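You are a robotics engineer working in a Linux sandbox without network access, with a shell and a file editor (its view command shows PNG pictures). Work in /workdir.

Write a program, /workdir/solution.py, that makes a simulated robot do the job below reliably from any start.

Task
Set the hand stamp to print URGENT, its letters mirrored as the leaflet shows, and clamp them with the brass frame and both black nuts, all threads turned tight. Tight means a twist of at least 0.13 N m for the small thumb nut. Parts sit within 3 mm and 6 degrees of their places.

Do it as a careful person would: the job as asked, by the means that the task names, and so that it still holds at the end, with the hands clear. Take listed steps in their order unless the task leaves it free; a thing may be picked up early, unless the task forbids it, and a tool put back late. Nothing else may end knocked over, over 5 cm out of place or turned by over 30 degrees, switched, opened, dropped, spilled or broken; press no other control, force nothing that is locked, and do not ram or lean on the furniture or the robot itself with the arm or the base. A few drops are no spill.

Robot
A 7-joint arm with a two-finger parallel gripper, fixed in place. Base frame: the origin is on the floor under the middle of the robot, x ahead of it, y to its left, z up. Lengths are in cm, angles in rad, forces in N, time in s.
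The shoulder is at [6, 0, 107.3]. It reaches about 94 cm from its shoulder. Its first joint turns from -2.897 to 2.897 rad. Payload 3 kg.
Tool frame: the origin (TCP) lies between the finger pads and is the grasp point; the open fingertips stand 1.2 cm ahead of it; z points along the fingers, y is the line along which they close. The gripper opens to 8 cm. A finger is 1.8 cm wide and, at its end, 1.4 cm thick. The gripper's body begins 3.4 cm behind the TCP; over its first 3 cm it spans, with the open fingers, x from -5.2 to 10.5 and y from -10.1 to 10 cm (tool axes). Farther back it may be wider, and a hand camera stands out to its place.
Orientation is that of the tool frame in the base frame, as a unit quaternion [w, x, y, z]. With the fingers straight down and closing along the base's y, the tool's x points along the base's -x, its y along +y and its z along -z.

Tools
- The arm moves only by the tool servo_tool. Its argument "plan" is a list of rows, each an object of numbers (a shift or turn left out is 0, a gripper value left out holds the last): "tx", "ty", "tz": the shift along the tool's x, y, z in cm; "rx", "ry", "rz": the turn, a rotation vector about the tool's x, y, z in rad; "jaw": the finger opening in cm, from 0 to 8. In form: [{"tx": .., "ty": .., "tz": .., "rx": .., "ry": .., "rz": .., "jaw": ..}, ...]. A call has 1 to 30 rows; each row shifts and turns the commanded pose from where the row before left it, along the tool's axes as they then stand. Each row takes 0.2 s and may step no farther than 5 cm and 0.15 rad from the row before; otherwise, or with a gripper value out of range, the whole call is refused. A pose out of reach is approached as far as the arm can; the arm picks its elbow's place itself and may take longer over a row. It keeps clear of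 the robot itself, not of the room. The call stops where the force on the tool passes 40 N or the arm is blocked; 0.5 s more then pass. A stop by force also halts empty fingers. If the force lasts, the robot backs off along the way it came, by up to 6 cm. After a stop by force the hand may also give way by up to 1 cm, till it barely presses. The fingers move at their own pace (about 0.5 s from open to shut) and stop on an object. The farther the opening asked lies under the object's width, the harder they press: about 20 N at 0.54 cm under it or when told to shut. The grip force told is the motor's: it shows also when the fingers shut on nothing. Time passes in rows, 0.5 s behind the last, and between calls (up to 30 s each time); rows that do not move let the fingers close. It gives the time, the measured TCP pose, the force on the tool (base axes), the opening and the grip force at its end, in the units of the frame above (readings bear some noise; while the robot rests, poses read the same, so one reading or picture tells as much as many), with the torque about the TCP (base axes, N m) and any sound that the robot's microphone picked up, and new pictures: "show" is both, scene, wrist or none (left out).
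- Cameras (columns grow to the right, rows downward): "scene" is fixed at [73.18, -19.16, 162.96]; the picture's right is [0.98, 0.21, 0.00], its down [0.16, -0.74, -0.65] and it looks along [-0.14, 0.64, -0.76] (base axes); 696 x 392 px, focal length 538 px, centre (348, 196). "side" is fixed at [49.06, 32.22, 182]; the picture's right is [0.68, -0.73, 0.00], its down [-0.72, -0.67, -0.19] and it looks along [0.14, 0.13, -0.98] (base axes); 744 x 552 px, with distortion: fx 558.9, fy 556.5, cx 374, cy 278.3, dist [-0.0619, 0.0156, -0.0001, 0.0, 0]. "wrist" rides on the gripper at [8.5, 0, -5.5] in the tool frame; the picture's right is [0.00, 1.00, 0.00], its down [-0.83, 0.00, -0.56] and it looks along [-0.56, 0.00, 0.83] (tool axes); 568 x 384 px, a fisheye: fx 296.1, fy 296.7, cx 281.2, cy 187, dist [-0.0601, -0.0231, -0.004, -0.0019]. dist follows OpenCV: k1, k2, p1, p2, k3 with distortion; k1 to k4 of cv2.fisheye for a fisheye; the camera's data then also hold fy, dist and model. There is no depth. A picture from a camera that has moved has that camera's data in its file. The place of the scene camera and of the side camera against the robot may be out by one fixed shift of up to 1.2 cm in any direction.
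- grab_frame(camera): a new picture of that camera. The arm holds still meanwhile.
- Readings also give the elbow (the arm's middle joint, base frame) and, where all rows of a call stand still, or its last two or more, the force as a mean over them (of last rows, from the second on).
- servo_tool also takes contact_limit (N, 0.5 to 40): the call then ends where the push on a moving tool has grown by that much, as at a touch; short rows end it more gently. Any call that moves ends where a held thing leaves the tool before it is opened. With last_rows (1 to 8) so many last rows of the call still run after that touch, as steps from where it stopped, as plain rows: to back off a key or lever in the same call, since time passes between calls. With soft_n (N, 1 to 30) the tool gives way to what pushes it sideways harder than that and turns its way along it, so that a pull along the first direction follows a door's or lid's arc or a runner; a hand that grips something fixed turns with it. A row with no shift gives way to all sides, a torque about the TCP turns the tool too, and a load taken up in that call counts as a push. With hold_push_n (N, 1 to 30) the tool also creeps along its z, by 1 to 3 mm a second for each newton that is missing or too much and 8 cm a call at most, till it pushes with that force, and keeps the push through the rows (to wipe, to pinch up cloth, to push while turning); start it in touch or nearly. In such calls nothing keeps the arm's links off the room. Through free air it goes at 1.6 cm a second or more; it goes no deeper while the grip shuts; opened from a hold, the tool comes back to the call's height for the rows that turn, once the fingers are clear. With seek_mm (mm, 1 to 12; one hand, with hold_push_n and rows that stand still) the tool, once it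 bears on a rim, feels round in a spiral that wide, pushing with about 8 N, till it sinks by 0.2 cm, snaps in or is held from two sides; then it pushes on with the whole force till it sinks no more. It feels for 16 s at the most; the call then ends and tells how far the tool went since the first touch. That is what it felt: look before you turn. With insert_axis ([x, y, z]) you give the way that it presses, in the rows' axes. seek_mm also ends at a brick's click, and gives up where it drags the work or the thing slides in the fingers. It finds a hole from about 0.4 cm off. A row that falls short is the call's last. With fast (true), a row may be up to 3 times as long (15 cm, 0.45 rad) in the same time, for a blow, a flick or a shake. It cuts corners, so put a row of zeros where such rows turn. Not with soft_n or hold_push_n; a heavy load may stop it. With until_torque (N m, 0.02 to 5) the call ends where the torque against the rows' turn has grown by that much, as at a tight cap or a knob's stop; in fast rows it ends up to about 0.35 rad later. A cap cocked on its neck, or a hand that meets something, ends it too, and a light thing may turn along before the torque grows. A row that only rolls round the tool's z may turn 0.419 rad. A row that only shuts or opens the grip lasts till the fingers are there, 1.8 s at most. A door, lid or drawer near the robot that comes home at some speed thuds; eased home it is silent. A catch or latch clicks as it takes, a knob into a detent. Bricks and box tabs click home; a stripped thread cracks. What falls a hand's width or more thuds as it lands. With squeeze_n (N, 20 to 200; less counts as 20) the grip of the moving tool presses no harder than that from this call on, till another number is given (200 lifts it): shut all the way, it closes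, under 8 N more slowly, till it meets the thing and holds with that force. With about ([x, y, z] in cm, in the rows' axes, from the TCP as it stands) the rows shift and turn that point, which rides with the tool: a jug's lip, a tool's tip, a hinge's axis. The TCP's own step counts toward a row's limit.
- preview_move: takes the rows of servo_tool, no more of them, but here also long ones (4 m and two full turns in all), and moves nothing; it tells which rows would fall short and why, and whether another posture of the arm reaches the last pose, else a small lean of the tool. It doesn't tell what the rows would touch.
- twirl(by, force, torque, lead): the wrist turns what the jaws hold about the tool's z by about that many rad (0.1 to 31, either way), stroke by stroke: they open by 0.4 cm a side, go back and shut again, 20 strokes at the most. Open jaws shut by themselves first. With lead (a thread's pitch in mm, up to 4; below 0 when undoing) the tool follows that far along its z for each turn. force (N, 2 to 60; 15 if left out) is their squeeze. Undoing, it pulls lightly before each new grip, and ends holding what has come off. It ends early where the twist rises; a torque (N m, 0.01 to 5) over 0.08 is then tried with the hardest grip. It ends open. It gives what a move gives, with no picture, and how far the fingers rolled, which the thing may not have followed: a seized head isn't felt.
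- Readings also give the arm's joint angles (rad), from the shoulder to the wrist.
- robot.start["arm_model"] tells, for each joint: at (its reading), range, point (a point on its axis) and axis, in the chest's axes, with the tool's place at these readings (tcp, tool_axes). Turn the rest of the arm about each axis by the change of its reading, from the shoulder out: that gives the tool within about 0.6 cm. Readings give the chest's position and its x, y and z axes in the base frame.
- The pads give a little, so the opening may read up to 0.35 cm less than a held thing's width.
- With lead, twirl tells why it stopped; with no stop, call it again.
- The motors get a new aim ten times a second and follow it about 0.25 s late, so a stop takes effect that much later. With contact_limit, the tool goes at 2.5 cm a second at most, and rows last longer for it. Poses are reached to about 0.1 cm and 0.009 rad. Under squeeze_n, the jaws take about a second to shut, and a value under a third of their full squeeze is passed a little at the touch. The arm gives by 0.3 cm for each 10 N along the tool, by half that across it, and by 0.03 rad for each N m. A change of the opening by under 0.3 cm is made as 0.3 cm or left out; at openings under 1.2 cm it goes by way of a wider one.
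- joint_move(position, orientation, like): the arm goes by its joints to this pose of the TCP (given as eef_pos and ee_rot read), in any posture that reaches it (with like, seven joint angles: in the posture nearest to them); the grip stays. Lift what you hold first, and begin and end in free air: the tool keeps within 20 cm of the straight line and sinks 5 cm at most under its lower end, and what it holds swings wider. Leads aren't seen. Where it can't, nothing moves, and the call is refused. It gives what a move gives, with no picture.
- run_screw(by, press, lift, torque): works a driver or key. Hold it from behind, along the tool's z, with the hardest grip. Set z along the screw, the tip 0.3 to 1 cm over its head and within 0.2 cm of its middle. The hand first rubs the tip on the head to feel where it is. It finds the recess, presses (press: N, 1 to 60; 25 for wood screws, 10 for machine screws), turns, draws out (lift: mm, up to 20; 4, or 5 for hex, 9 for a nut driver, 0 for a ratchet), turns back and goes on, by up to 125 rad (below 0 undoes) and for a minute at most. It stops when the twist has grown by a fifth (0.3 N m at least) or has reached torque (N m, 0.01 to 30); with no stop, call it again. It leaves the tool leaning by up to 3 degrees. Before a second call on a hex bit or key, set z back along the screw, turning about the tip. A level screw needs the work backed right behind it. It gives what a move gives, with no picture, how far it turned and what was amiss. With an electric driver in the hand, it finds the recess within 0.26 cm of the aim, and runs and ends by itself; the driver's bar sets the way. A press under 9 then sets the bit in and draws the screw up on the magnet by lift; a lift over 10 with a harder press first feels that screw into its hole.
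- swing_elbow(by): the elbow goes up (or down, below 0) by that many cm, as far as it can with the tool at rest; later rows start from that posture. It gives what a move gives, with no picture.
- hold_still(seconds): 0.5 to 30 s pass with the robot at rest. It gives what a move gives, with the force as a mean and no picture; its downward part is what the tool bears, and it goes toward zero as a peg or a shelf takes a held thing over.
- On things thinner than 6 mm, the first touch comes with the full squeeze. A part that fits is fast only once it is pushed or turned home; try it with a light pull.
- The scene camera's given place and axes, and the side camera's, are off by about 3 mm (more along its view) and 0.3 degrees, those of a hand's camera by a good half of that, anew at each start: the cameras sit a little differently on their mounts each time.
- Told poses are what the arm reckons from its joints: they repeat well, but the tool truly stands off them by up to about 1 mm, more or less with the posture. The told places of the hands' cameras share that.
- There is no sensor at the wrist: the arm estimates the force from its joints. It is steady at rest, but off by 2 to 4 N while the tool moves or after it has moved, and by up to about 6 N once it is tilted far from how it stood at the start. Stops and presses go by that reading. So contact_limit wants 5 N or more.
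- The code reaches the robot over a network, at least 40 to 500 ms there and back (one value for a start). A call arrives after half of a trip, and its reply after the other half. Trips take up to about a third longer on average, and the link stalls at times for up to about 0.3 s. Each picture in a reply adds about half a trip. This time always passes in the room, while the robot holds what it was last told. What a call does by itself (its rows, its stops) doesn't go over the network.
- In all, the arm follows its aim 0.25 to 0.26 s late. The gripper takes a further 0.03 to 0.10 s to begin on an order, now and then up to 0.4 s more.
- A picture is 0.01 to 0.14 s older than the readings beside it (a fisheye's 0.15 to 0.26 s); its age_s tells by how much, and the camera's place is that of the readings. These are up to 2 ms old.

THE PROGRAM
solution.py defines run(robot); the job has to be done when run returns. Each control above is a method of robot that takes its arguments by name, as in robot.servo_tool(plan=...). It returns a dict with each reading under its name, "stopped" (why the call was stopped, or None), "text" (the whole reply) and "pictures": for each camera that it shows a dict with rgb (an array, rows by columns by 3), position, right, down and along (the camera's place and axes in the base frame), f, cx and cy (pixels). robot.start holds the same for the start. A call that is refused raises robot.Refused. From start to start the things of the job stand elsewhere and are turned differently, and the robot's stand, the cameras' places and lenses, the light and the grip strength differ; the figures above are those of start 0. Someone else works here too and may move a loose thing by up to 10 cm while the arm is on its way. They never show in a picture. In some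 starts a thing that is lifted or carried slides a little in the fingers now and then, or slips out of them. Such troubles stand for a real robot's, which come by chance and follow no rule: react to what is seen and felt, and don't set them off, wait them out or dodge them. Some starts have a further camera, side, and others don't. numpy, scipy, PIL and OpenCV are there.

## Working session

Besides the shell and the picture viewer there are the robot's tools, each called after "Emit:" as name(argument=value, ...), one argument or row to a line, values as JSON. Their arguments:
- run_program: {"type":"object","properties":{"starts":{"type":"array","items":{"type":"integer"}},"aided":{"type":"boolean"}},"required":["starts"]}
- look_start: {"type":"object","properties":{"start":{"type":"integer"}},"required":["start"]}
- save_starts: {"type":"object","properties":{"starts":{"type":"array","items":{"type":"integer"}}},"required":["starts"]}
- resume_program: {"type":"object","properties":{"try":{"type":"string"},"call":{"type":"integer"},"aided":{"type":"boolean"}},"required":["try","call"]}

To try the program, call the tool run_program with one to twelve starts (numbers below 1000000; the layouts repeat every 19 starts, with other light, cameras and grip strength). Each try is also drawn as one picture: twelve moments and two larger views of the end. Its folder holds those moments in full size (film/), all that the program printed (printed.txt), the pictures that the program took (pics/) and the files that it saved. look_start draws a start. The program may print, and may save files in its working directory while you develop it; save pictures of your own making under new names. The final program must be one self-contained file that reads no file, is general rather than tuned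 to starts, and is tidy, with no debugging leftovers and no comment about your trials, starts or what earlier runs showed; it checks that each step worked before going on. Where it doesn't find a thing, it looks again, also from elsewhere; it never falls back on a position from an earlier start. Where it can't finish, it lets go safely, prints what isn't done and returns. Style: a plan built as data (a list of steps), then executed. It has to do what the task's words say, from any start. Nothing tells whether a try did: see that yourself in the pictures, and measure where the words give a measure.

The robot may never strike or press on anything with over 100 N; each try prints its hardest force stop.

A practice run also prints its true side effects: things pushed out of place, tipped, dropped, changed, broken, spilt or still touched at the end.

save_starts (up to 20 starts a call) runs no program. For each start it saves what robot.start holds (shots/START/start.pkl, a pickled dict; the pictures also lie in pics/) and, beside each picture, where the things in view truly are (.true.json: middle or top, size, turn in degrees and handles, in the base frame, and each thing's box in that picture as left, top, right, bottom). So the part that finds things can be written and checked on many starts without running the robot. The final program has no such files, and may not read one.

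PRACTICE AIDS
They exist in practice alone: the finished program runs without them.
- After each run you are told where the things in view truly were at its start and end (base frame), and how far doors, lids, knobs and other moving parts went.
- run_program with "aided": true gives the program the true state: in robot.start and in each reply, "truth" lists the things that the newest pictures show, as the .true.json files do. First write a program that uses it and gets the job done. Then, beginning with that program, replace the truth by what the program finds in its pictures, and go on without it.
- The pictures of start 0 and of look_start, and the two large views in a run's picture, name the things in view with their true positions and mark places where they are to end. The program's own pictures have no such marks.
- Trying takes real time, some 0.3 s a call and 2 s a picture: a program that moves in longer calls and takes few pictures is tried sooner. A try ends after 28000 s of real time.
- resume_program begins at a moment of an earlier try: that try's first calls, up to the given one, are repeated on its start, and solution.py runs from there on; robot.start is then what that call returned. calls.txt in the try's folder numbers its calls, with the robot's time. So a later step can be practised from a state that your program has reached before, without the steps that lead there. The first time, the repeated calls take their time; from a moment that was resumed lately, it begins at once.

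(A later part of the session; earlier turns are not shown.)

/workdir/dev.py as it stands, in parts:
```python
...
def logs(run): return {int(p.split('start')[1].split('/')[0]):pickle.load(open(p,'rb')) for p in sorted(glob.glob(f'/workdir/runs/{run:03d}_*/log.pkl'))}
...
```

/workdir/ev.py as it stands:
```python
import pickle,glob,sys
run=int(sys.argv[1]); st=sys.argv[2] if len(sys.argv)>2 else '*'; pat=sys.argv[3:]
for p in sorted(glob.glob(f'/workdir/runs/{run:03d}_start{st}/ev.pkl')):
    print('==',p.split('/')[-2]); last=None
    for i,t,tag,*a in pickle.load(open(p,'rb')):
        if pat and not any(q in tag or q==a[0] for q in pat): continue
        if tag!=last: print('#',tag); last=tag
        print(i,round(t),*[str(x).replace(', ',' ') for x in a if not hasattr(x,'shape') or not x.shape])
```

Emit:
resume_program(
  try="049_start60",
  call=88,
  aided=true,
)

```text
start 60: the program ran to its end; ended at 1124 s after 513 calls; force stops 1, the hardest at 40 N; side effects: stamp c was pushed out of place; picture: runs/052_start60/film.png
truly, at the start (base frame, cm): letter u block middle [41.9, 26.9, 75.2], turned -97.0 degrees; letter r block middle [48.6, 46.9, 75.2], turned -99.0 degrees; letter g block middle [80.9, 29.7, 75.2], turned 158.0 degrees; letter e block middle [54.9, 33.2, 75.2], turned 152.0 degrees; letter n block middle [51.1, 52.4, 75.2], turned 58.0 degrees; letter t block middle [31.9, 36.2, 75.2], turned 139.0 degrees; brass frame middle [64.2, 19.1, 75.6], turned -74.0 degrees; small thumb nut middle [45.9, 34.1, 74.5], turned 104.0 degrees; small thumb nut middle [56.6, 13.8, 74.5], turned 113.0 degrees; letter f block middle [40.9, 34.8, 75.2], turned -39.0 degrees; letter c block middle [50.3, 36.0, 75.2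], turned -49.0 degrees; stamp holder middle [65.8, 39.6, 79.5], turned -45.0 degrees; red tape gun middle [33.6, 59.6, 76.9], turned 55.0 degrees
truly, at the end (base frame, cm): letter u block middle [68.9, 36.4, 82.6], turned -45.0 degrees; letter r block middle [67.7, 37.7, 82.6], turned -45.0 degrees; letter g block middle [66.4, 38.9, 82.6], turned -45.0 degrees; letter e block middle [65.2, 40.2, 82.6], turned -45.0 degrees; letter n block middle [63.9, 41.5, 82.6], turned 135.0 degrees; letter t block middle [62.6, 42.8, 82.6], turned -45.0 degrees; brass frame middle [65.8, 39.5, 82.4], turned -45.0 degrees; small thumb nut middle [44.7, 34.2, 74.5], turned 87.0 degrees; small thumb nut middle [56.6, 13.8, 74.5], turned 113.0 degrees; stamp holder middle [65.8, 39.5, 79.5], turned -45.0 degrees; frame rest middle [64.2, 19.1, 74.7], turned -74.0 degrees; stamp leaflet middle [80.0, 62.7, 87.3], turned -42.0 degrees; letter c block middle [43.7, 27.8, 75.2], turned -153.0 degrees; letter f block middle [40.9, 34.8, 75.2], turned -39.0 degrees; sender label middle [88.7, 16.9, 80.5], turned 45.0 degrees; green seal middle [92.4, 12.5, 80.6], turned -45.0 degrees
truly, parts that move: white carton right wall turns from 90 (shut) to 0 (open) degrees: 2 at the start, 2 to 2 on the way, 2 at the end; white carton right top flap turns from 90 (shut) to 0 (open) degrees: -0 at the start, -0 to -0 on the way, -0 at the end; white carton right bottom flap turns from 90 (shut) to 0 (open) degrees: -0 at the start, -0 to -0 on the way, -0 at the end; white carton back top flap turns from 90 (shut) to 0 (open) degrees: 0 at the start, 0 to 0 on the way, 0 at the end; white carton back wall turns from 90 (shut) to 0 (open) degrees: 178 at the start, 178 to 178 on the way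, 178 at the end; white carton back bottom flap turns from 90 (shut) to 0 (open) degrees: 0 at the start, 0 to 0 on the way, 0 at the end; white carton front bottom flap turns from 90 (shut) to 0 (open) degrees: 0 at the start, 0 to 0 on the way, 0 at the end
set the letter E: dropped on purpose
set the letter N: dropped on purpose
set the letter T: dropped on purpose
set the letter T: stopped in row 10: the force on the tool passed its limit at 40 N (the readings are from after the stop); the commanded pose is now the measured one
set the letter T: the T is not to be seen
set the letter T: the T is not to be seen
lay on the brass frame: dropped on purpose
lay on the brass frame: dropped on purpose
lay on the brass frame: the grip on the frame closed to 2.16 cm
The stamp is set to URGENT and clamped.
t 1123.9 calls 379 cpu 102
```

```bash
cd /workdir && python3 ev.py 52 60 | grep -v "fit_held\|refit_holder" | cut -c1-200
```

```text
== 052_start60
# set the letter E
1 174 take E grip x-0.0 yaw-90 lean-0 skew0 [-3.12 -12.28 -8.2 -0.0 -0.0 -162.26]
2 175 take [-0.01 -0.02 0.0 0.0 0.0 -0.7] 0.97
8 192 DROP 1.0 [-1.49 0.02 2.46 0.11 -0.04 0.06]
9 194 TRUTH [('letter e block' [-1.5 0.0 0.4] -45.0 0)]
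9 194 TROUBLE dropped on purpose
13 201 search E [-1.5 0.1 0.0]
15 204 match 0.41 E on its side [32.91 30.71 74.0 0.0 0.0 36.0]
15 204 match 0.65 E on its side [41.44 65.75 74.0 0.0 0.0 162.0]
15 204 match 0.84 E on its face [59.0 68.78 74.0 0.0 0.0 108.0]
15 204 match 0.63 E on its side [35.81 56.67 74.0 0.0 0.0 144.0]
15 204 match 0.41 E on its side [57.41 10.04 74.0 0.0 0.0 54.0]
15 204 match 0.43 E on its side [37.98 25.31 74.0 0.0 0.0 36.0]
15 204 match 0.47 E on its face [55.91 12.19 74.0 0.0 0.0 144.0]
15 204 match 0.55 E on its face [40.28 22.52 74.0 0.0 0.0 162.0]
17 217 take E grip x-0.2 yaw0 lean-0 skew0 [-1.61 0.04 -0.28 1.81 1.18 -0.35]
18 218 take [-0.39 -0.06 0.0 0.0 -0.0 0.93] 0.7
31 240 release [-1.06 0.1 -0.46 0.31 -0.28 0.07] [-2.2 0.2 6.9]
34 245 find_placed [0.28 0.02 0.05 -0.19 0.57 -0.05] 0.95
34 245 find_placed [0.17 0.02 -0.66 -0.2 0.66 0.08] 0.96
# set the letter N
35 249 take N grip x0.0 yaw90 lean-0 skew0 [-19.41 -1.26 -8.2 0.0 0.0 -77.5]
36 250 take [-0.02 0.02 0.0 0.0 0.0 0.28] 1.0
41 264 DROP 0.9 [-3.12 -6.76 2.4 0.0 0.0 -0.03]
42 265 TRUTH [('letter n block' [-3.1 -6.1 -7.0] 135.0 0)]
42 265 TROUBLE dropped on purpose
48 282 take N grip x-0.0 yaw-90 lean35 skew0 [-3.06 -6.16 -8.2 0.0 0.0 0.65]
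49 283 take [-0.08 0.06 0.0 0.0 0.0 -0.4] 0.98
62 307 release [-2.82 -0.04 0.23 -0.0 0.38 0.18] [0.4 2.4 -0.4]
65 312 find_placed [-0.06 0.06 0.18 -0.21 -0.04 0.37] 1.0
65 312 find_placed [-0.06 0.09 -0.46 -0.4 -0.02 0.2] 1.0
# set the letter T
65 312 preview no [32.02 36.04 76.5 63.02 168.61 -0.0]
67 324 take T grip x-0.1 yaw-180 lean-0 skew0 [-21.52 -26.34 -8.2 -0.0 -0.0 -176.03]
68 325 take [0.04 -0.02 0.0 0.0 0.0 -0.57] 1.0
74 342 DROP 1.0 [-4.96 0.01 2.26 -0.06 -0.16 -0.05]
75 344 TRUTH [('letter t block' [-4.6 -0.0 1.0] -44.0 19)]
75 344 TROUBLE dropped on purpose
79 351 search T [-5.1 0.0 0.0]
81 354 match 0.64 T on its back [41.87 65.26 74.0 0.0 0.0 72.0]
81 354 match 0.64 T on its side [54.24 11.6 74.0 -0.0 -0.0 -162.0]
81 354 match 0.57 T on its side [35.91 56.7 74.0 0.0 0.0 144.0]
81 354 match 0.53 T on its back [39.54 24.16 74.0 0.0 0.0 18.0]
81 354 match 0.5 T on its back [39.71 23.92 74.0 0.0 0.0 18.0]
83 360 match 0.08 T on its side [55.33 11.91 74.0 0.0 0.0 180.0]
85 368 match 0.47 T on its side [41.2 64.36 74.0 -0.0 -0.0 -96.0]
87 373 match 0.57 T on its side [35.31 56.56 74.0 0.0 0.0 -84.0]
87 373 search T [0.0 0.0 0.0]
89 378 match 0.56 T on its side [34.23 29.78 74.0 0.0 0.0 36.0]
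89 378 match 0.48 T on its side [61.09 12.6 74.0 0.0 0.0 72.0]
89 378 match 0.43 T on its face [56.4 14.38 74.0 0.0 0.0 108.0]
89 378 match 0.56 T on its side [36.21 56.54 74.0 0.0 0.0 144.0]
89 378 match 0.46 T on its side [38.65 24.64 74.0 0.0 0.0 54.0]
89 378 match 0.57 T on its side [43.48 65.9 74.0 0.0 0.0 144.0]
91 385 match 0.51 T on its side [43.64 66.13 74.0 -0.0 -0.0 -96.0]
93 390 match 0.45 T on its side [35.45 56.58 74.0 0.0 0.0 -84.0]
95 396 match 0.25 T on its side [33.12 29.55 74.0 0.0 0.0 48.0]
95 396 search T [0.0 6.0 -8.2]
97 401 match 0.85 T on its side [61.47 66.86 74.0 -0.0 -0.0 -162.0]
97 401 match 0.74 T on its side [85.38 46.53 74.0 0.0 0.0 18.0]
99 407 match 0.44 T on its face [60.7 67.6 74.0 0.0 0.0 120.0]
99 407 search T [-15.0 -6.0 -8.2]
101 412 match 0.57 T on its side [36.53 28.46 74.0 0.0 0.0 36.0]
101 412 match 0.57 T on its side [42.59 65.77 74.0 0.0 0.0 72.0]
101 412 match 0.51 T on its side [34.05 31.29 74.0 0.0 0.0 36.0]
101 412 match 0.58 T on its back [41.76 65.02 74.0 0.0 0.0 72.0]
101 412 match 0.58 T on its side [35.7 56.57 74.0 0.0 0.0 144.0]
101 412 match 0.49 T on its face [44.89 25.21 74.0 0.0 0.0 126.0]
101 412 match 0.5 T on its face [52.06 20.64 74.0 0.0 0.0 108.0]
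103 418 match 0.48 T on its side [41.18 64.34 74.0 -0.0 -0.0 -90.0]
105 423 match 0.46 T on its side [35.92 57.02 74.0 0.0 0.0 12.0]
107 430 match 0.24 T on its side [35.68 27.73 74.0 0.0 0.0 48.0]
107 430 search T [0.0 -13.0 -8.2]
109 435 match 0.43 T on its side [35.62 27.81 74.0 0.0 0.0 36.0]
109 435 match 0.57 T on its back [77.28 52.94 74.0 0.0 0.0 -18.0]
109 435 match 0.42 T on its back [39.86 23.13 74.0 0.0 0.0 36.0]
109 435 match 0.44 T on its back [51.96 11.77 74.0 0.0 0.0 180.0]
110 439 take T grip x-0.0 yaw-90 lean20 skew0 [-4.2 0.16 -0.16 -2.28 -11.19 -124.91]
111 440 take [0.1 -0.23 0.0 0.0 0.0 12.05] 0.25
111 440 search T [-4.4 0.7 0.0]
113 444 match 0.63 T on its back [41.87 65.12 74.0 -0.0 -0.0 -162.0]
113 444 match 0.56 T on its side [55.52 11.43 74.0 0.0 0.0 -54.0]
113 444 match 0.6 T on its side [36.45 56.43 74.0 0.0 0.0 108.0]
115 451 match 0.55 T on its side [42.46 65.79 74.0 0.0 0.0 -48.0]
116 455 stop stopped in row 10: the force on the tool passed its limit at 40 N (the [32.1 60.7 81.27] [0.6 -0.7 1.1] -0.04
116 455 TROUBLE stopped in row 10: the force on the tool passed its limit at 40 N (the readings 
117 457 search T [-4.4 0.7 0.0]
119 461 match 0.64 T on its back [41.91 65.01 74.0 -0.0 -0.0 -162.0]
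119 461 match 0.61 T on its side [55.69 11.36 74.0 0.0 0.0 -54.0]
119 461 match 0.47 T on its face [38.46 24.19 74.0 0.0 0.0 162.0]
119 461 match 0.59 T on its side [36.18 56.64 74.0 0.0 0.0 144.0]
119 461 match 0.4 T on its side [53.74 16.7 74.0 0.0 0.0 54.0]
119 461 match 0.52 T on its back [39.01 23.15 74.0 0.0 0.0 -18.0]
121 468 match 0.52 T on its side [42.2 65.78 74.0 -0.0 -0.0 -126.0]
123 476 match 0.25 T on its face [56.28 12.17 74.0 0.0 0.0 84.0]
125 483 match 0.6 T on its side [35.38 56.71 74.0 0.0 0.0 -84.0]
125 483 search T [0.0 0.0 0.0]
127 489 match 0.46 T on its back [58.3 12.5 74.0 0.0 0.0 90.0]
127 489 match 0.42 T on its side [57.11 9.93 74.0 -0.0 -0.0 -126.0]
127 489 match 0.51 T on its face [59.35 12.18 74.0 0.0 0.0 18.0]
127 489 match 0.55 T on its side [37.4 56.42 74.0 0.0 0.0 -18.0]
127 489 match 0.54 T on its face [40.88 21.9 74.0 0.0 0.0 162.0]
129 496 match 0.35 T on its face [36.85 57.41 74.0 0.0 0.0 12.0]
131 502 match 0.37 T on its side [40.53 20.82 74.0 0.0 0.0 42.0]
133 506 match 0.0 T on its side [58.57 11.36 74.0 0.0 0.0 12.0]
133 506 search T [0.0 6.0 -8.2]
135 512 match 0.83 T on its side [61.42 66.92 74.0 -0.0 -0.0 -162.0]
135 512 match 0.74 T on its back [85.03 46.31 74.0 0.0 0.0 -18.0]
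137 518 match 0.56 T on its face [61.77 66.7 74.0 0.0 0.0 120.0]
137 518 search T [-15.0 -6.0 -8.2]
139 522 match 0.56 T on its side [34.12 30.86 74.0 0.0 0.0 72.0]
139 522 match 0.56 T on its back [41.63 64.85 74.0 0.0 0.0 72.0]
139 522 match 0.56 T on its side [42.91 65.99 74.0 0.0 0.0 72.0]
139 522 match 0.56 T on its side [35.82 56.82 74.0 0.0 0.0 144.0]
139 522 match 0.5 T on its side [36.6 28.16 74.0 0.0 0.0 54.0]
141 529 match 0.29 T on its side [33.25 30.14 74.0 0.0 0.0 42.0]
143 536 match 0.61 T on its face [43.42 66.85 74.0 0.0 0.0 168.0]
145 540 match 0.42 T on its side [35.62 56.93 74.0 0.0 0.0 -84.0]
145 540 search T [0.0 -13.0 -8.2]
147 546 match 0.57 T on its face [40.02 22.25 74.0 0.0 0.0 162.0]
147 546 match 0.54 T on its side [60.93 1.94 74.0 0.0 0.0 126.0]
149 552 match 0.31 T on its side [39.54 21.7 74.0 0.0 0.0 42.0]
151 557 match 0.41 T on its side [60.37 1.19 74.0 0.0 0.0 48.0]
151 557 search T [-20.0 4.0 -8.2]
153 563 match 0.58 T on its side [41.4 65.88 74.0 -0.0 -0.0 -162.0]
153 563 match 0.48 T on its side [45.76 33.75 74.0 0.0 0.0 72.0]
155 570 match 0.48 T on its face [40.62 66.7 74.0 0.0 0.0 6.0]
155 570 search T [15.0 -6.0 -8.2]
157 576 match 0.61 T on its back [49.9 13.15 74.0 0.0 0.0 144.0]
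157 576 match 0.59 T on its side [65.56 1.42 74.0 0.0 0.0 126.0]
159 581 match 0.41 T on its side [48.99 12.47 74.0 0.0 0.0 48.0]
161 585 match 0.4 T on its face [65.86 0.33 74.0 0.0 0.0 42.0]
161 585 search T [-26.0 -8.0 -8.2]
163 592 match 0.69 T on its back [41.66 65.05 74.0 0.0 0.0 36.0]
163 592 match 0.64 T on its face [22.3 38.11 74.0 0.0 0.0 54.0]
163 592 match 0.48 T on its side [31.91 29.65 74.0 0.0 0.0 54.0]
163 592 match 0.51 T on its back [29.62 34.12 74.0 0.0 0.0 54.0]
163 592 match 0.49 T on its side [35.75 56.4 74.0 0.0 0.0 108.0]
165 597 match 0.45 T on its side [42.05 65.75 74.0 -0.0 -0.0 -120.0]
167 603 match 0.26 T on its side [21.64 37.35 74.0 0.0 0.0 42.0]
169 607 match 0.3 T on its side [28.53 33.82 74.0 0.0 0.0 42.0]
169 607 search T [-14.0 -21.0 -8.2]
171 611 match 0.43 T on its side [27.41 35.32 74.0 0.0 0.0 36.0]
171 611 match 0.41 T on its side [26.73 29.32 74.0 -0.0 -0.0 -162.0]
171 611 search T [20.0 4.0 -8.2]
173 617 match 0.76 T on its back [76.13 52.6 74.0 -0.0 -0.0 -90.0]
175 622 match 0.38 T on its face [76.88 53.17 74.0 0.0 0.0 120.0]
175 622 search T [0.0 -25.0 -8.2]
177 629 search T [14.0 -21.0 -8.2]
179 633 match 0.45 T on its side [39.62 23.31 74.0 0.0 0.0 18.0]
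179 633 match 0.41 T on its side [48.78 13.84 74.0 0.0 0.0 36.0]
179 633 match 0.42 T on its back [83.99 19.91 74.0 0.0 0.0 144.0]
179 633 search T [-28.0 -22.0 -8.2]
181 639 match 0.42 T on its side [30.01 57.18 74.0 0.0 0.0 -36.0]
181 639 search T [26.0 -14.0 -8.2]
183 646 TROUBLE the T is not to be seen
184 649 search T [0.0 -13.0 -8.2]
186 653 match 0.54 T on its back [76.89 53.33 74.0 0.0 0.0 -18.0]
186 653 match 0.42 T on its back [66.77 53.22 74.0 0.0 0.0 72.0]
188 660 match 0.45 T on its face [77.38 52.81 74.0 0.0 0.0 114.0]
188 660 search T [0.0 -25.0 -8.2]
190 667 search T [-28.0 -22.0 -8.2]
192 672 match 0.42 T on its side [30.0 57.18 74.0 0.0 0.0 -36.0]
192 672 match 0.65 T on its face [13.41 49.26 74.0 0.0 0.0 144.0]
194 677 match 0.4 T on its side [12.28 49.22 74.0 0.0 0.0 48.0]
194 677 search T [-26.0 -8.0 -8.2]
196 682 match 0.69 T on its back [41.63 65.02 74.0 0.0 0.0 36.0]
196 682 match 0.52 T on its face [37.44 33.81 74.0 0.0 0.0 126.0]
196 682 match 0.47 T on its back [25.9 36.57 74.0 0.0 0.0 90.0]
196 682 match 0.52 T on its back [29.62 34.29 74.0 0.0 0.0 54.0]
196 682 match 0.49 T on its side [35.76 56.46 74.0 0.0 0.0 180.0]
196 682 match 0.53 T on its face [47.09 73.56 74.0 0.0 0.0 0.0]
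198 687 match 0.49 T on its side [42.04 65.74 74.0 0.0 0.0 -42.0]
200 693 match 0.39 T on its side [48.07 73.36 74.0 0.0 0.0 168.0]
202 699 match 0.25 T on its side [28.5 34.13 74.0 0.0 0.0 48.0]
202 699 search T [-20.0 4.0 -8.2]
204 704 match 0.59 T on its side [41.4 65.76 74.0 -0.0 -0.0 -162.0]
204 704 match 0.45 T on its side [45.01 33.83 74.0 0.0 0.0 108.0]
206 710 match 0.49 T on its side [41.04 64.76 74.0 -0.0 -0.0 -108.0]
206 710 search T [0.0 6.0 -8.2]
208 716 match 0.46 T on its back [64.29 15.29 74.0 0.0 0.0 108.0]
208 716 search T [20.0 4.0 -8.2]
210 721 search T [26.0 -14.0 -8.2]
212 726 match 0.63 T on its side [52.15 11.68 74.0 0.0 0.0 36.0]
212 726 match 0.53 T on its side [53.31 10.22 74.0 0.0 0.0 36.0]
214 731 match 0.34 T on its side [51.36 10.87 74.0 0.0 0.0 48.0]
216 735 match 0.38 T on its side [52.36 9.61 74.0 0.0 0.0 54.0]
216 735 search T [-15.0 -6.0 -8.2]
218 740 match 0.72 T on its side [45.42 23.8 74.0 -0.0 -0.0 -90.0]
218 740 match 0.67 T on its side [41.21 65.59 74.0 0.0 0.0 144.0]
218 740 match 0.53 T on its back [35.15 29.09 74.0 0.0 0.0 36.0]
218 740 match 0.56 T on its side [36.01 56.63 74.0 0.0 0.0 126.0]
218 740 match 0.57 T on its back [37.38 24.15 74.0 0.0 0.0 -54.0]
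220 745 match 0.47 T on its side [44.66 23.86 74.0 0.0 0.0 156.0]
222 752 match 0.53 T on its face [41.83 66.54 74.0 0.0 0.0 138.0]
224 759 match 0.29 T on its side [37.01 23.34 74.0 0.0 0.0 42.0]
224 759 search T [-14.0 -21.0 -8.2]
226 763 match 0.45 T on its side [34.04 28.19 74.0 0.0 0.0 54.0]
226 763 search T [14.0 -21.0 -8.2]
228 767 match 0.43 T on its side [38.03 24.91 74.0 0.0 0.0 18.0]
228 767 match 0.5 T on its side [87.12 22.52 74.0 0.0 0.0 162.0]
228 767 match 0.46 T on its side [74.67 9.97 74.0 0.0 0.0 144.0]
228 767 match 0.46 T on its side [78.5 13.78 74.0 0.0 0.0 144.0]
228 767 match 0.49 T on its side [83.28 18.67 74.0 0.0 0.0 162.0]
228 767 match 0.43 T on its side [48.8 13.33 74.0 0.0 0.0 36.0]
228 767 match 0.41 T on its side [81.09 16.63 74.0 0.0 0.0 162.0]
230 773 match 0.44 T on its side [87.9 22.16 74.0 0.0 0.0 132.0]
230 773 search T [15.0 -6.0 -8.2]
232 777 match 0.54 T on its back [49.43 14.98 74.0 0.0 0.0 36.0]
232 777 match 0.64 T on its side [66.43 2.82 74.0 0.0 0.0 90.0]
234 782 match 0.28 T on its side [67.1 2.37 74.0 0.0 0.0 96.0]
236 786 match 0.24 T on its side [48.36 14.6 74.0 0.0 0.0 48.0]
236 786 search T [0.0 0.0 0.0]
238 791 match 0.46 T on its back [58.01 11.85 74.0 0.0 0.0 90.0]
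238 791 match 0.43 T on its back [38.51 24.93 74.0 0.0 0.0 54.0]
238 791 match 0.54 T on its face [41.0 21.67 74.0 0.0 0.0 162.0]
238 791 match 0.56 T on its side [37.34 56.19 74.0 0.0 0.0 -36.0]
238 791 match 0.59 T on its back [58.67 69.91 74.0 0.0 0.0 -72.0]
240 798 match 0.57 T on its back [59.08 69.12 74.0 0.0 0.0 156.0]
242 804 match 0.32 T on its side [36.75 57.07 74.0 0.0 0.0 -72.0]
244 812 match 0.35 T on its side [40.22 21.22 74.0 0.0 0.0 42.0]
244 812 TROUBLE the T is not to be seen
245 815 search T [0.0 -13.0 -8.2]
247 818 search T [0.0 -25.0 -8.2]
249 822 match 0.45 T on its side [33.25 29.16 74.0 0.0 0.0 18.0]
249 822 search T [-28.0 -22.0 -8.2]
251 828 match 0.7 T on its side [56.75 47.17 74.0 0.0 0.0 -54.0]
251 828 match 0.55 T on its side [30.73 58.03 74.0 0.0 0.0 -36.0]
253 832 match 0.48 T on its side [55.81 47.54 74.0 0.0 0.0 -60.0]
255 838 match 0.59 T on its back [30.49 58.75 74.0 0.0 0.0 60.0]
255 838 search T [-26.0 -8.0 -8.2]
257 843 match 0.73 T on its side [41.37 66.02 74.0 0.0 0.0 108.0]
257 843 match 0.63 T on its side [57.27 47.89 74.0 0.0 0.0 36.0]
257 843 match 0.54 T on its face [36.42 56.45 74.0 0.0 0.0 18.0]
259 850 match 0.48 T on its face [40.31 66.39 74.0 0.0 0.0 114.0]
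261 855 match 0.38 T on its side [56.45 47.21 74.0 0.0 0.0 42.0]
263 862 match 0.41 T on its side [35.81 56.97 74.0 0.0 0.0 -84.0]
263 862 search T [-20.0 4.0 -8.2]
265 867 match 0.59 T on its side [60.77 67.28 74.0 -0.0 -0.0 -144.0]
265 867 match 0.56 T on its side [52.41 30.04 74.0 0.0 0.0 54.0]
265 867 match 0.56 T on its face [54.26 34.2 74.0 0.0 0.0 36.0]
265 867 match 0.63 T on its side [41.96 64.36 74.0 -0.0 -0.0 -162.0]
265 867 match 0.57 T on its side [44.49 66.22 74.0 0.0 0.0 90.0]
265 867 match 0.43 T on its side [55.54 26.37 74.0 0.0 0.0 54.0]
267 872 match 0.38 T on its side [42.53 65.34 74.0 -0.0 -0.0 -96.0]
269 878 match 0.55 T on its face [60.32 68.06 74.0 0.0 0.0 156.0]
271 884 match 0.34 T on its face [44.07 66.39 74.0 0.0 0.0 72.0]
271 884 search T [0.0 6.0 -8.2]
273 889 match 0.76 T on its back [63.11 65.68 74.0 0.0 0.0 144.0]
273 889 match 0.82 T on its side [46.4 54.7 74.0 0.0 0.0 -54.0]
273 889 match 0.44 T on its back [76.8 13.91 74.0 0.0 0.0 126.0]
275 894 match 0.95 T on its side [46.73 54.84 74.0 0.0 0.0 -78.0]
276 900 take T on its side grip x0.9 yaw-180 lean-25 skew0 [-24.26 -2.63 -8.2 0.0 0.0 -33.04]
281 908 set_down [-15.0 -11.0 -7.07 -18.3 -68.31 -26.14]
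285 918 stop stopped in row 5: the force on the tool changed by as much as was aske [46.96 44.06 77.22] [1.1 -2.2 2.3] -0.01
285 918 release [-15.07 -10.92 -6.52 -18.33 -68.12 -26.0] [1.1 -2.2 2.3]
287 921 search T [-16.4 -10.2 -8.2]
289 925 match 0.74 T on its side [59.45 66.67 74.0 -0.0 -0.0 -126.0]
289 925 match 0.6 T on its face [41.35 64.21 74.0 0.0 0.0 90.0]
290 930 take T grip x0.0 yaw90 lean-0 skew0 [-16.18 -10.22 -8.2 0.0 0.0 -31.4]
291 931 take [-0.01 -0.04 0.0 0.0 0.0 0.85] 1.0
304 954 release [-4.43 0.01 0.18 0.11 -0.27 0.42] [0.3 0.7 1.9]
307 959 find_placed [0.02 0.03 -0.0 -0.24 0.01 -0.06] 1.0
307 959 find_placed [0.0 0.0 0.0 0.0 0.0 0.0] 0.0
# lay on the brass frame
308 963 take frame grip x-0.0 yaw-180 lean-0 skew0 [13.28 -15.48 -6.77 0.72 -0.58 -28.7]
309 964 take [0.06 0.01 0.0 -0.04 0.33 0.03] 0.86
317 980 DROP 1.5 [0.01 -2.52 2.65 -0.16 0.15 0.0]
318 982 TRUTH [('brass frame' [0.2 -5.9 -8.0] -43.0 180)]
318 982 TROUBLE dropped on purpose
323 996 take frame grip x7.3 yaw-90 lean34 skew0 [0.33 -5.84 -8.04 -0.65 -0.22 2.08]
324 997 take [-0.0 -0.06 -0.06 -0.03 0.14 0.29] 0.88
332 1012 DROP 1.95 [0.0 -0.28 2.58 0.06 0.15 0.01]
333 1013 TRUTH [('brass frame' [-0.0 -0.4 1.2] -45.0 144)]
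333 1013 TROUBLE dropped on purpose
337 1020 search frame [7.3 -0.4 0.0]
339 1025 search frame [0.0 0.0 0.0]
341 1029 search frame [15.0 -6.0 -8.2]
345 1044 take frame grip x0.0 yaw0 lean-0 skew0 [0.14 -0.47 1.06 2.77 -2.56 -0.86]
346 1046 take [-0.09 0.32 -0.42 0.0 0.65 0.66] 0.41
348 1055 TROUBLE the grip on the frame closed to 2.16 cm
350 1059 search frame [0.1 -0.4 0.0]
352 1062 search frame [0.0 0.0 0.0]
354 1067 search frame [0.0 6.0 -8.2]
357 1080 take frame grip x2.5 yaw-180 lean-0 skew0 [11.84 -5.24 -6.91 -0.2 0.04 0.01]
358 1081 take [0.0 0.0 0.0 -0.0 -0.0 0.0] 0.0
358 1081 search frame [14.4 -5.3 -8.2]
362 1095 take frame grip x0.0 yaw0 lean-0 skew0 [-0.25 -18.54 -8.02 -0.36 -0.6 -9.84]
363 1096 take [-0.28 -0.27 -0.12 -0.02 0.44 -0.44] 0.93
374 1118 release [0.02 0.01 0.55 -0.09 0.07 -0.03] [0.5 -0.1 -1.5]
377 1122 find_placed [-0.34 0.01 0.09 0.07 -0.79 0.02] 0.76
377 1122 find_placed [0.02 0.02 -0.97 -0.07 -1.39 0.05] 0.71
```

```bash
cd /workdir && cat pic.py; cat > /tmp/g.py <<'EOF'
from dev import *
L=logs(52)[60]; last={}
for i,(t,r) in enumerate(L):
    for th in r.get('truth',[]):
        if 'centre' in th and any(k in th['name'] for k in('letter t','letter c','brass')):
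            k=th['name']; v=(th['centre'],th.get('tilt'))
            if k not in last or np.linalg.norm(np.array(v[0])-last[k][0])>0.5: print(i,k,v,r['eef_pos'])
            last[k]=v
EOF
python3 /tmp/g.py; python3 pic.py 52 60 'letter t' 75 81 89 111
```

```text
from dev import *
run,s=int(sys.argv[1]),int(sys.argv[2]); L=logs(run)[s]; ims=[]
for i in map(int,sys.argv[4:]):
    r=L[i][1]; im=r['pictures']['wrist']['rgb'].copy(); cv2.putText(im,str(i),(4,16),0,0.6,(255,255,0),2); ims.append(im)
    print(i,r['eef_pos'],[(th['name'],th['centre'],th.get('yaw'),th.get('tilt')) for th in r.get('truth',[]) if any(k in th['name'] for k in sys.argv[3].split(',')) and 'centre' in th])
save('a',cv2.resize(tile(ims,2),None,fx=1.3,fy=1.3,interpolation=cv2.INTER_CUBIC))
0 letter t block ([31.9, 36.2, 75.2], 0) [66.17, 39.22, 86.43]
0 brass frame ([64.2, 19.1, 75.6], 0) [66.17, 39.22, 86.43]
0 letter c block ([50.3, 36.0, 75.2], 0) [66.17, 39.22, 86.43]
72 letter t block ([32.0, 36.2, 77.3], 0) [32.02, 36.08, 78.48]
73 letter t block ([50.3, 31.1, 83.4], 0) [50.17, 31.15, 84.64]
74 letter t block ([62.5, 42.8, 83.2], 19) [62.18, 43.17, 86.91]
272 letter t block ([46.7, 54.8, 74.8], 90) [65.61, 39.34, 87.03]
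279 letter t block ([46.6, 55.5, 74.8], 90) [46.87, 53.97, 76.06]
281 letter t block ([46.6, 55.5, 76.8], 90) [46.91, 53.98, 78.07]
282 letter t block ([47.1, 43.3, 77.9], 20) [46.94, 43.98, 79.83]
284 letter t block ([47.1, 43.4, 75.5], 20) [46.98, 44.01, 77.42]
295 letter t block ([47.0, 43.8, 77.3], 1) [46.98, 43.77, 78.78]
296 letter t block ([62.2, 43.0, 85.8], 1) [62.14, 42.99, 87.33]
298 letter t block ([62.2, 43.0, 83.8], 1) [62.13, 42.98, 85.24]
299 letter t block ([62.6, 42.5, 83.8], 1) [62.57, 42.49, 85.3]
305 letter t block ([62.6, 42.6, 82.6], 0) [62.54, 42.55, 85.17]
313 brass frame ([64.2, 19.2, 77.6], 0) [64.16, 19.13, 78.21]
314 brass frame ([62.2, 36.0, 85.0], 1) [62.22, 35.95, 85.6]
316 brass frame ([63.9, 37.7, 84.9], 1) [63.97, 37.67, 85.57]
317 brass frame ([61.7, 35.1, 74.2], 180) [63.96, 37.68, 85.6]
328 brass frame ([61.7, 35.0, 76.2], 180) [67.08, 30.01, 77.61]
329 brass frame ([62.1, 35.9, 84.9], 179) [67.28, 30.64, 86.3]
331 brass frame ([65.5, 39.3, 84.9], 179) [70.63, 34.07, 86.24]
332 brass frame ([65.4, 39.2, 83.4], 144) [70.63, 34.03, 86.26]
348 brass frame ([65.0, 38.7, 84.1], 88) [65.72, 39.27, 83.65]
357 brass frame ([52.1, 26.5, 74.2], 0) [72.18, 25.6, 79.35]
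357 letter c block ([43.7, 27.8, 75.2], 0) [72.18, 25.6, 79.35]
367 brass frame ([52.2, 26.5, 76.2], 0) [52.08, 26.64, 77.3]
368 brass frame ([62.2, 35.9, 84.9], 0) [62.1, 35.98, 86.0]
370 brass frame ([65.8, 39.5, 84.9], 0) [65.71, 39.62, 86.03]
372 brass frame ([65.8, 39.5, 84.1], 1) [65.74, 39.63, 85.31]
374 brass frame ([65.8, 39.5, 82.9], 1) [65.74, 39.59, 84.02]
75 [62.17, 43.17, 86.93] [('letter t block', [62.5, 42.8, 83.2], -44.0, 19)]
81 [57.83, 47.56, 95.13] [('letter t block', [62.5, 42.8, 83.2], -44.0, 19)]
89 [59.56, 39.6, 95.13] [('letter t block', [62.5, 42.8, 83.2], -44.0, 19)]
111 [63.08, 43.16, 88.15] [('letter t block', [62.5, 42.8, 83.2], -44.0, 19)]
```

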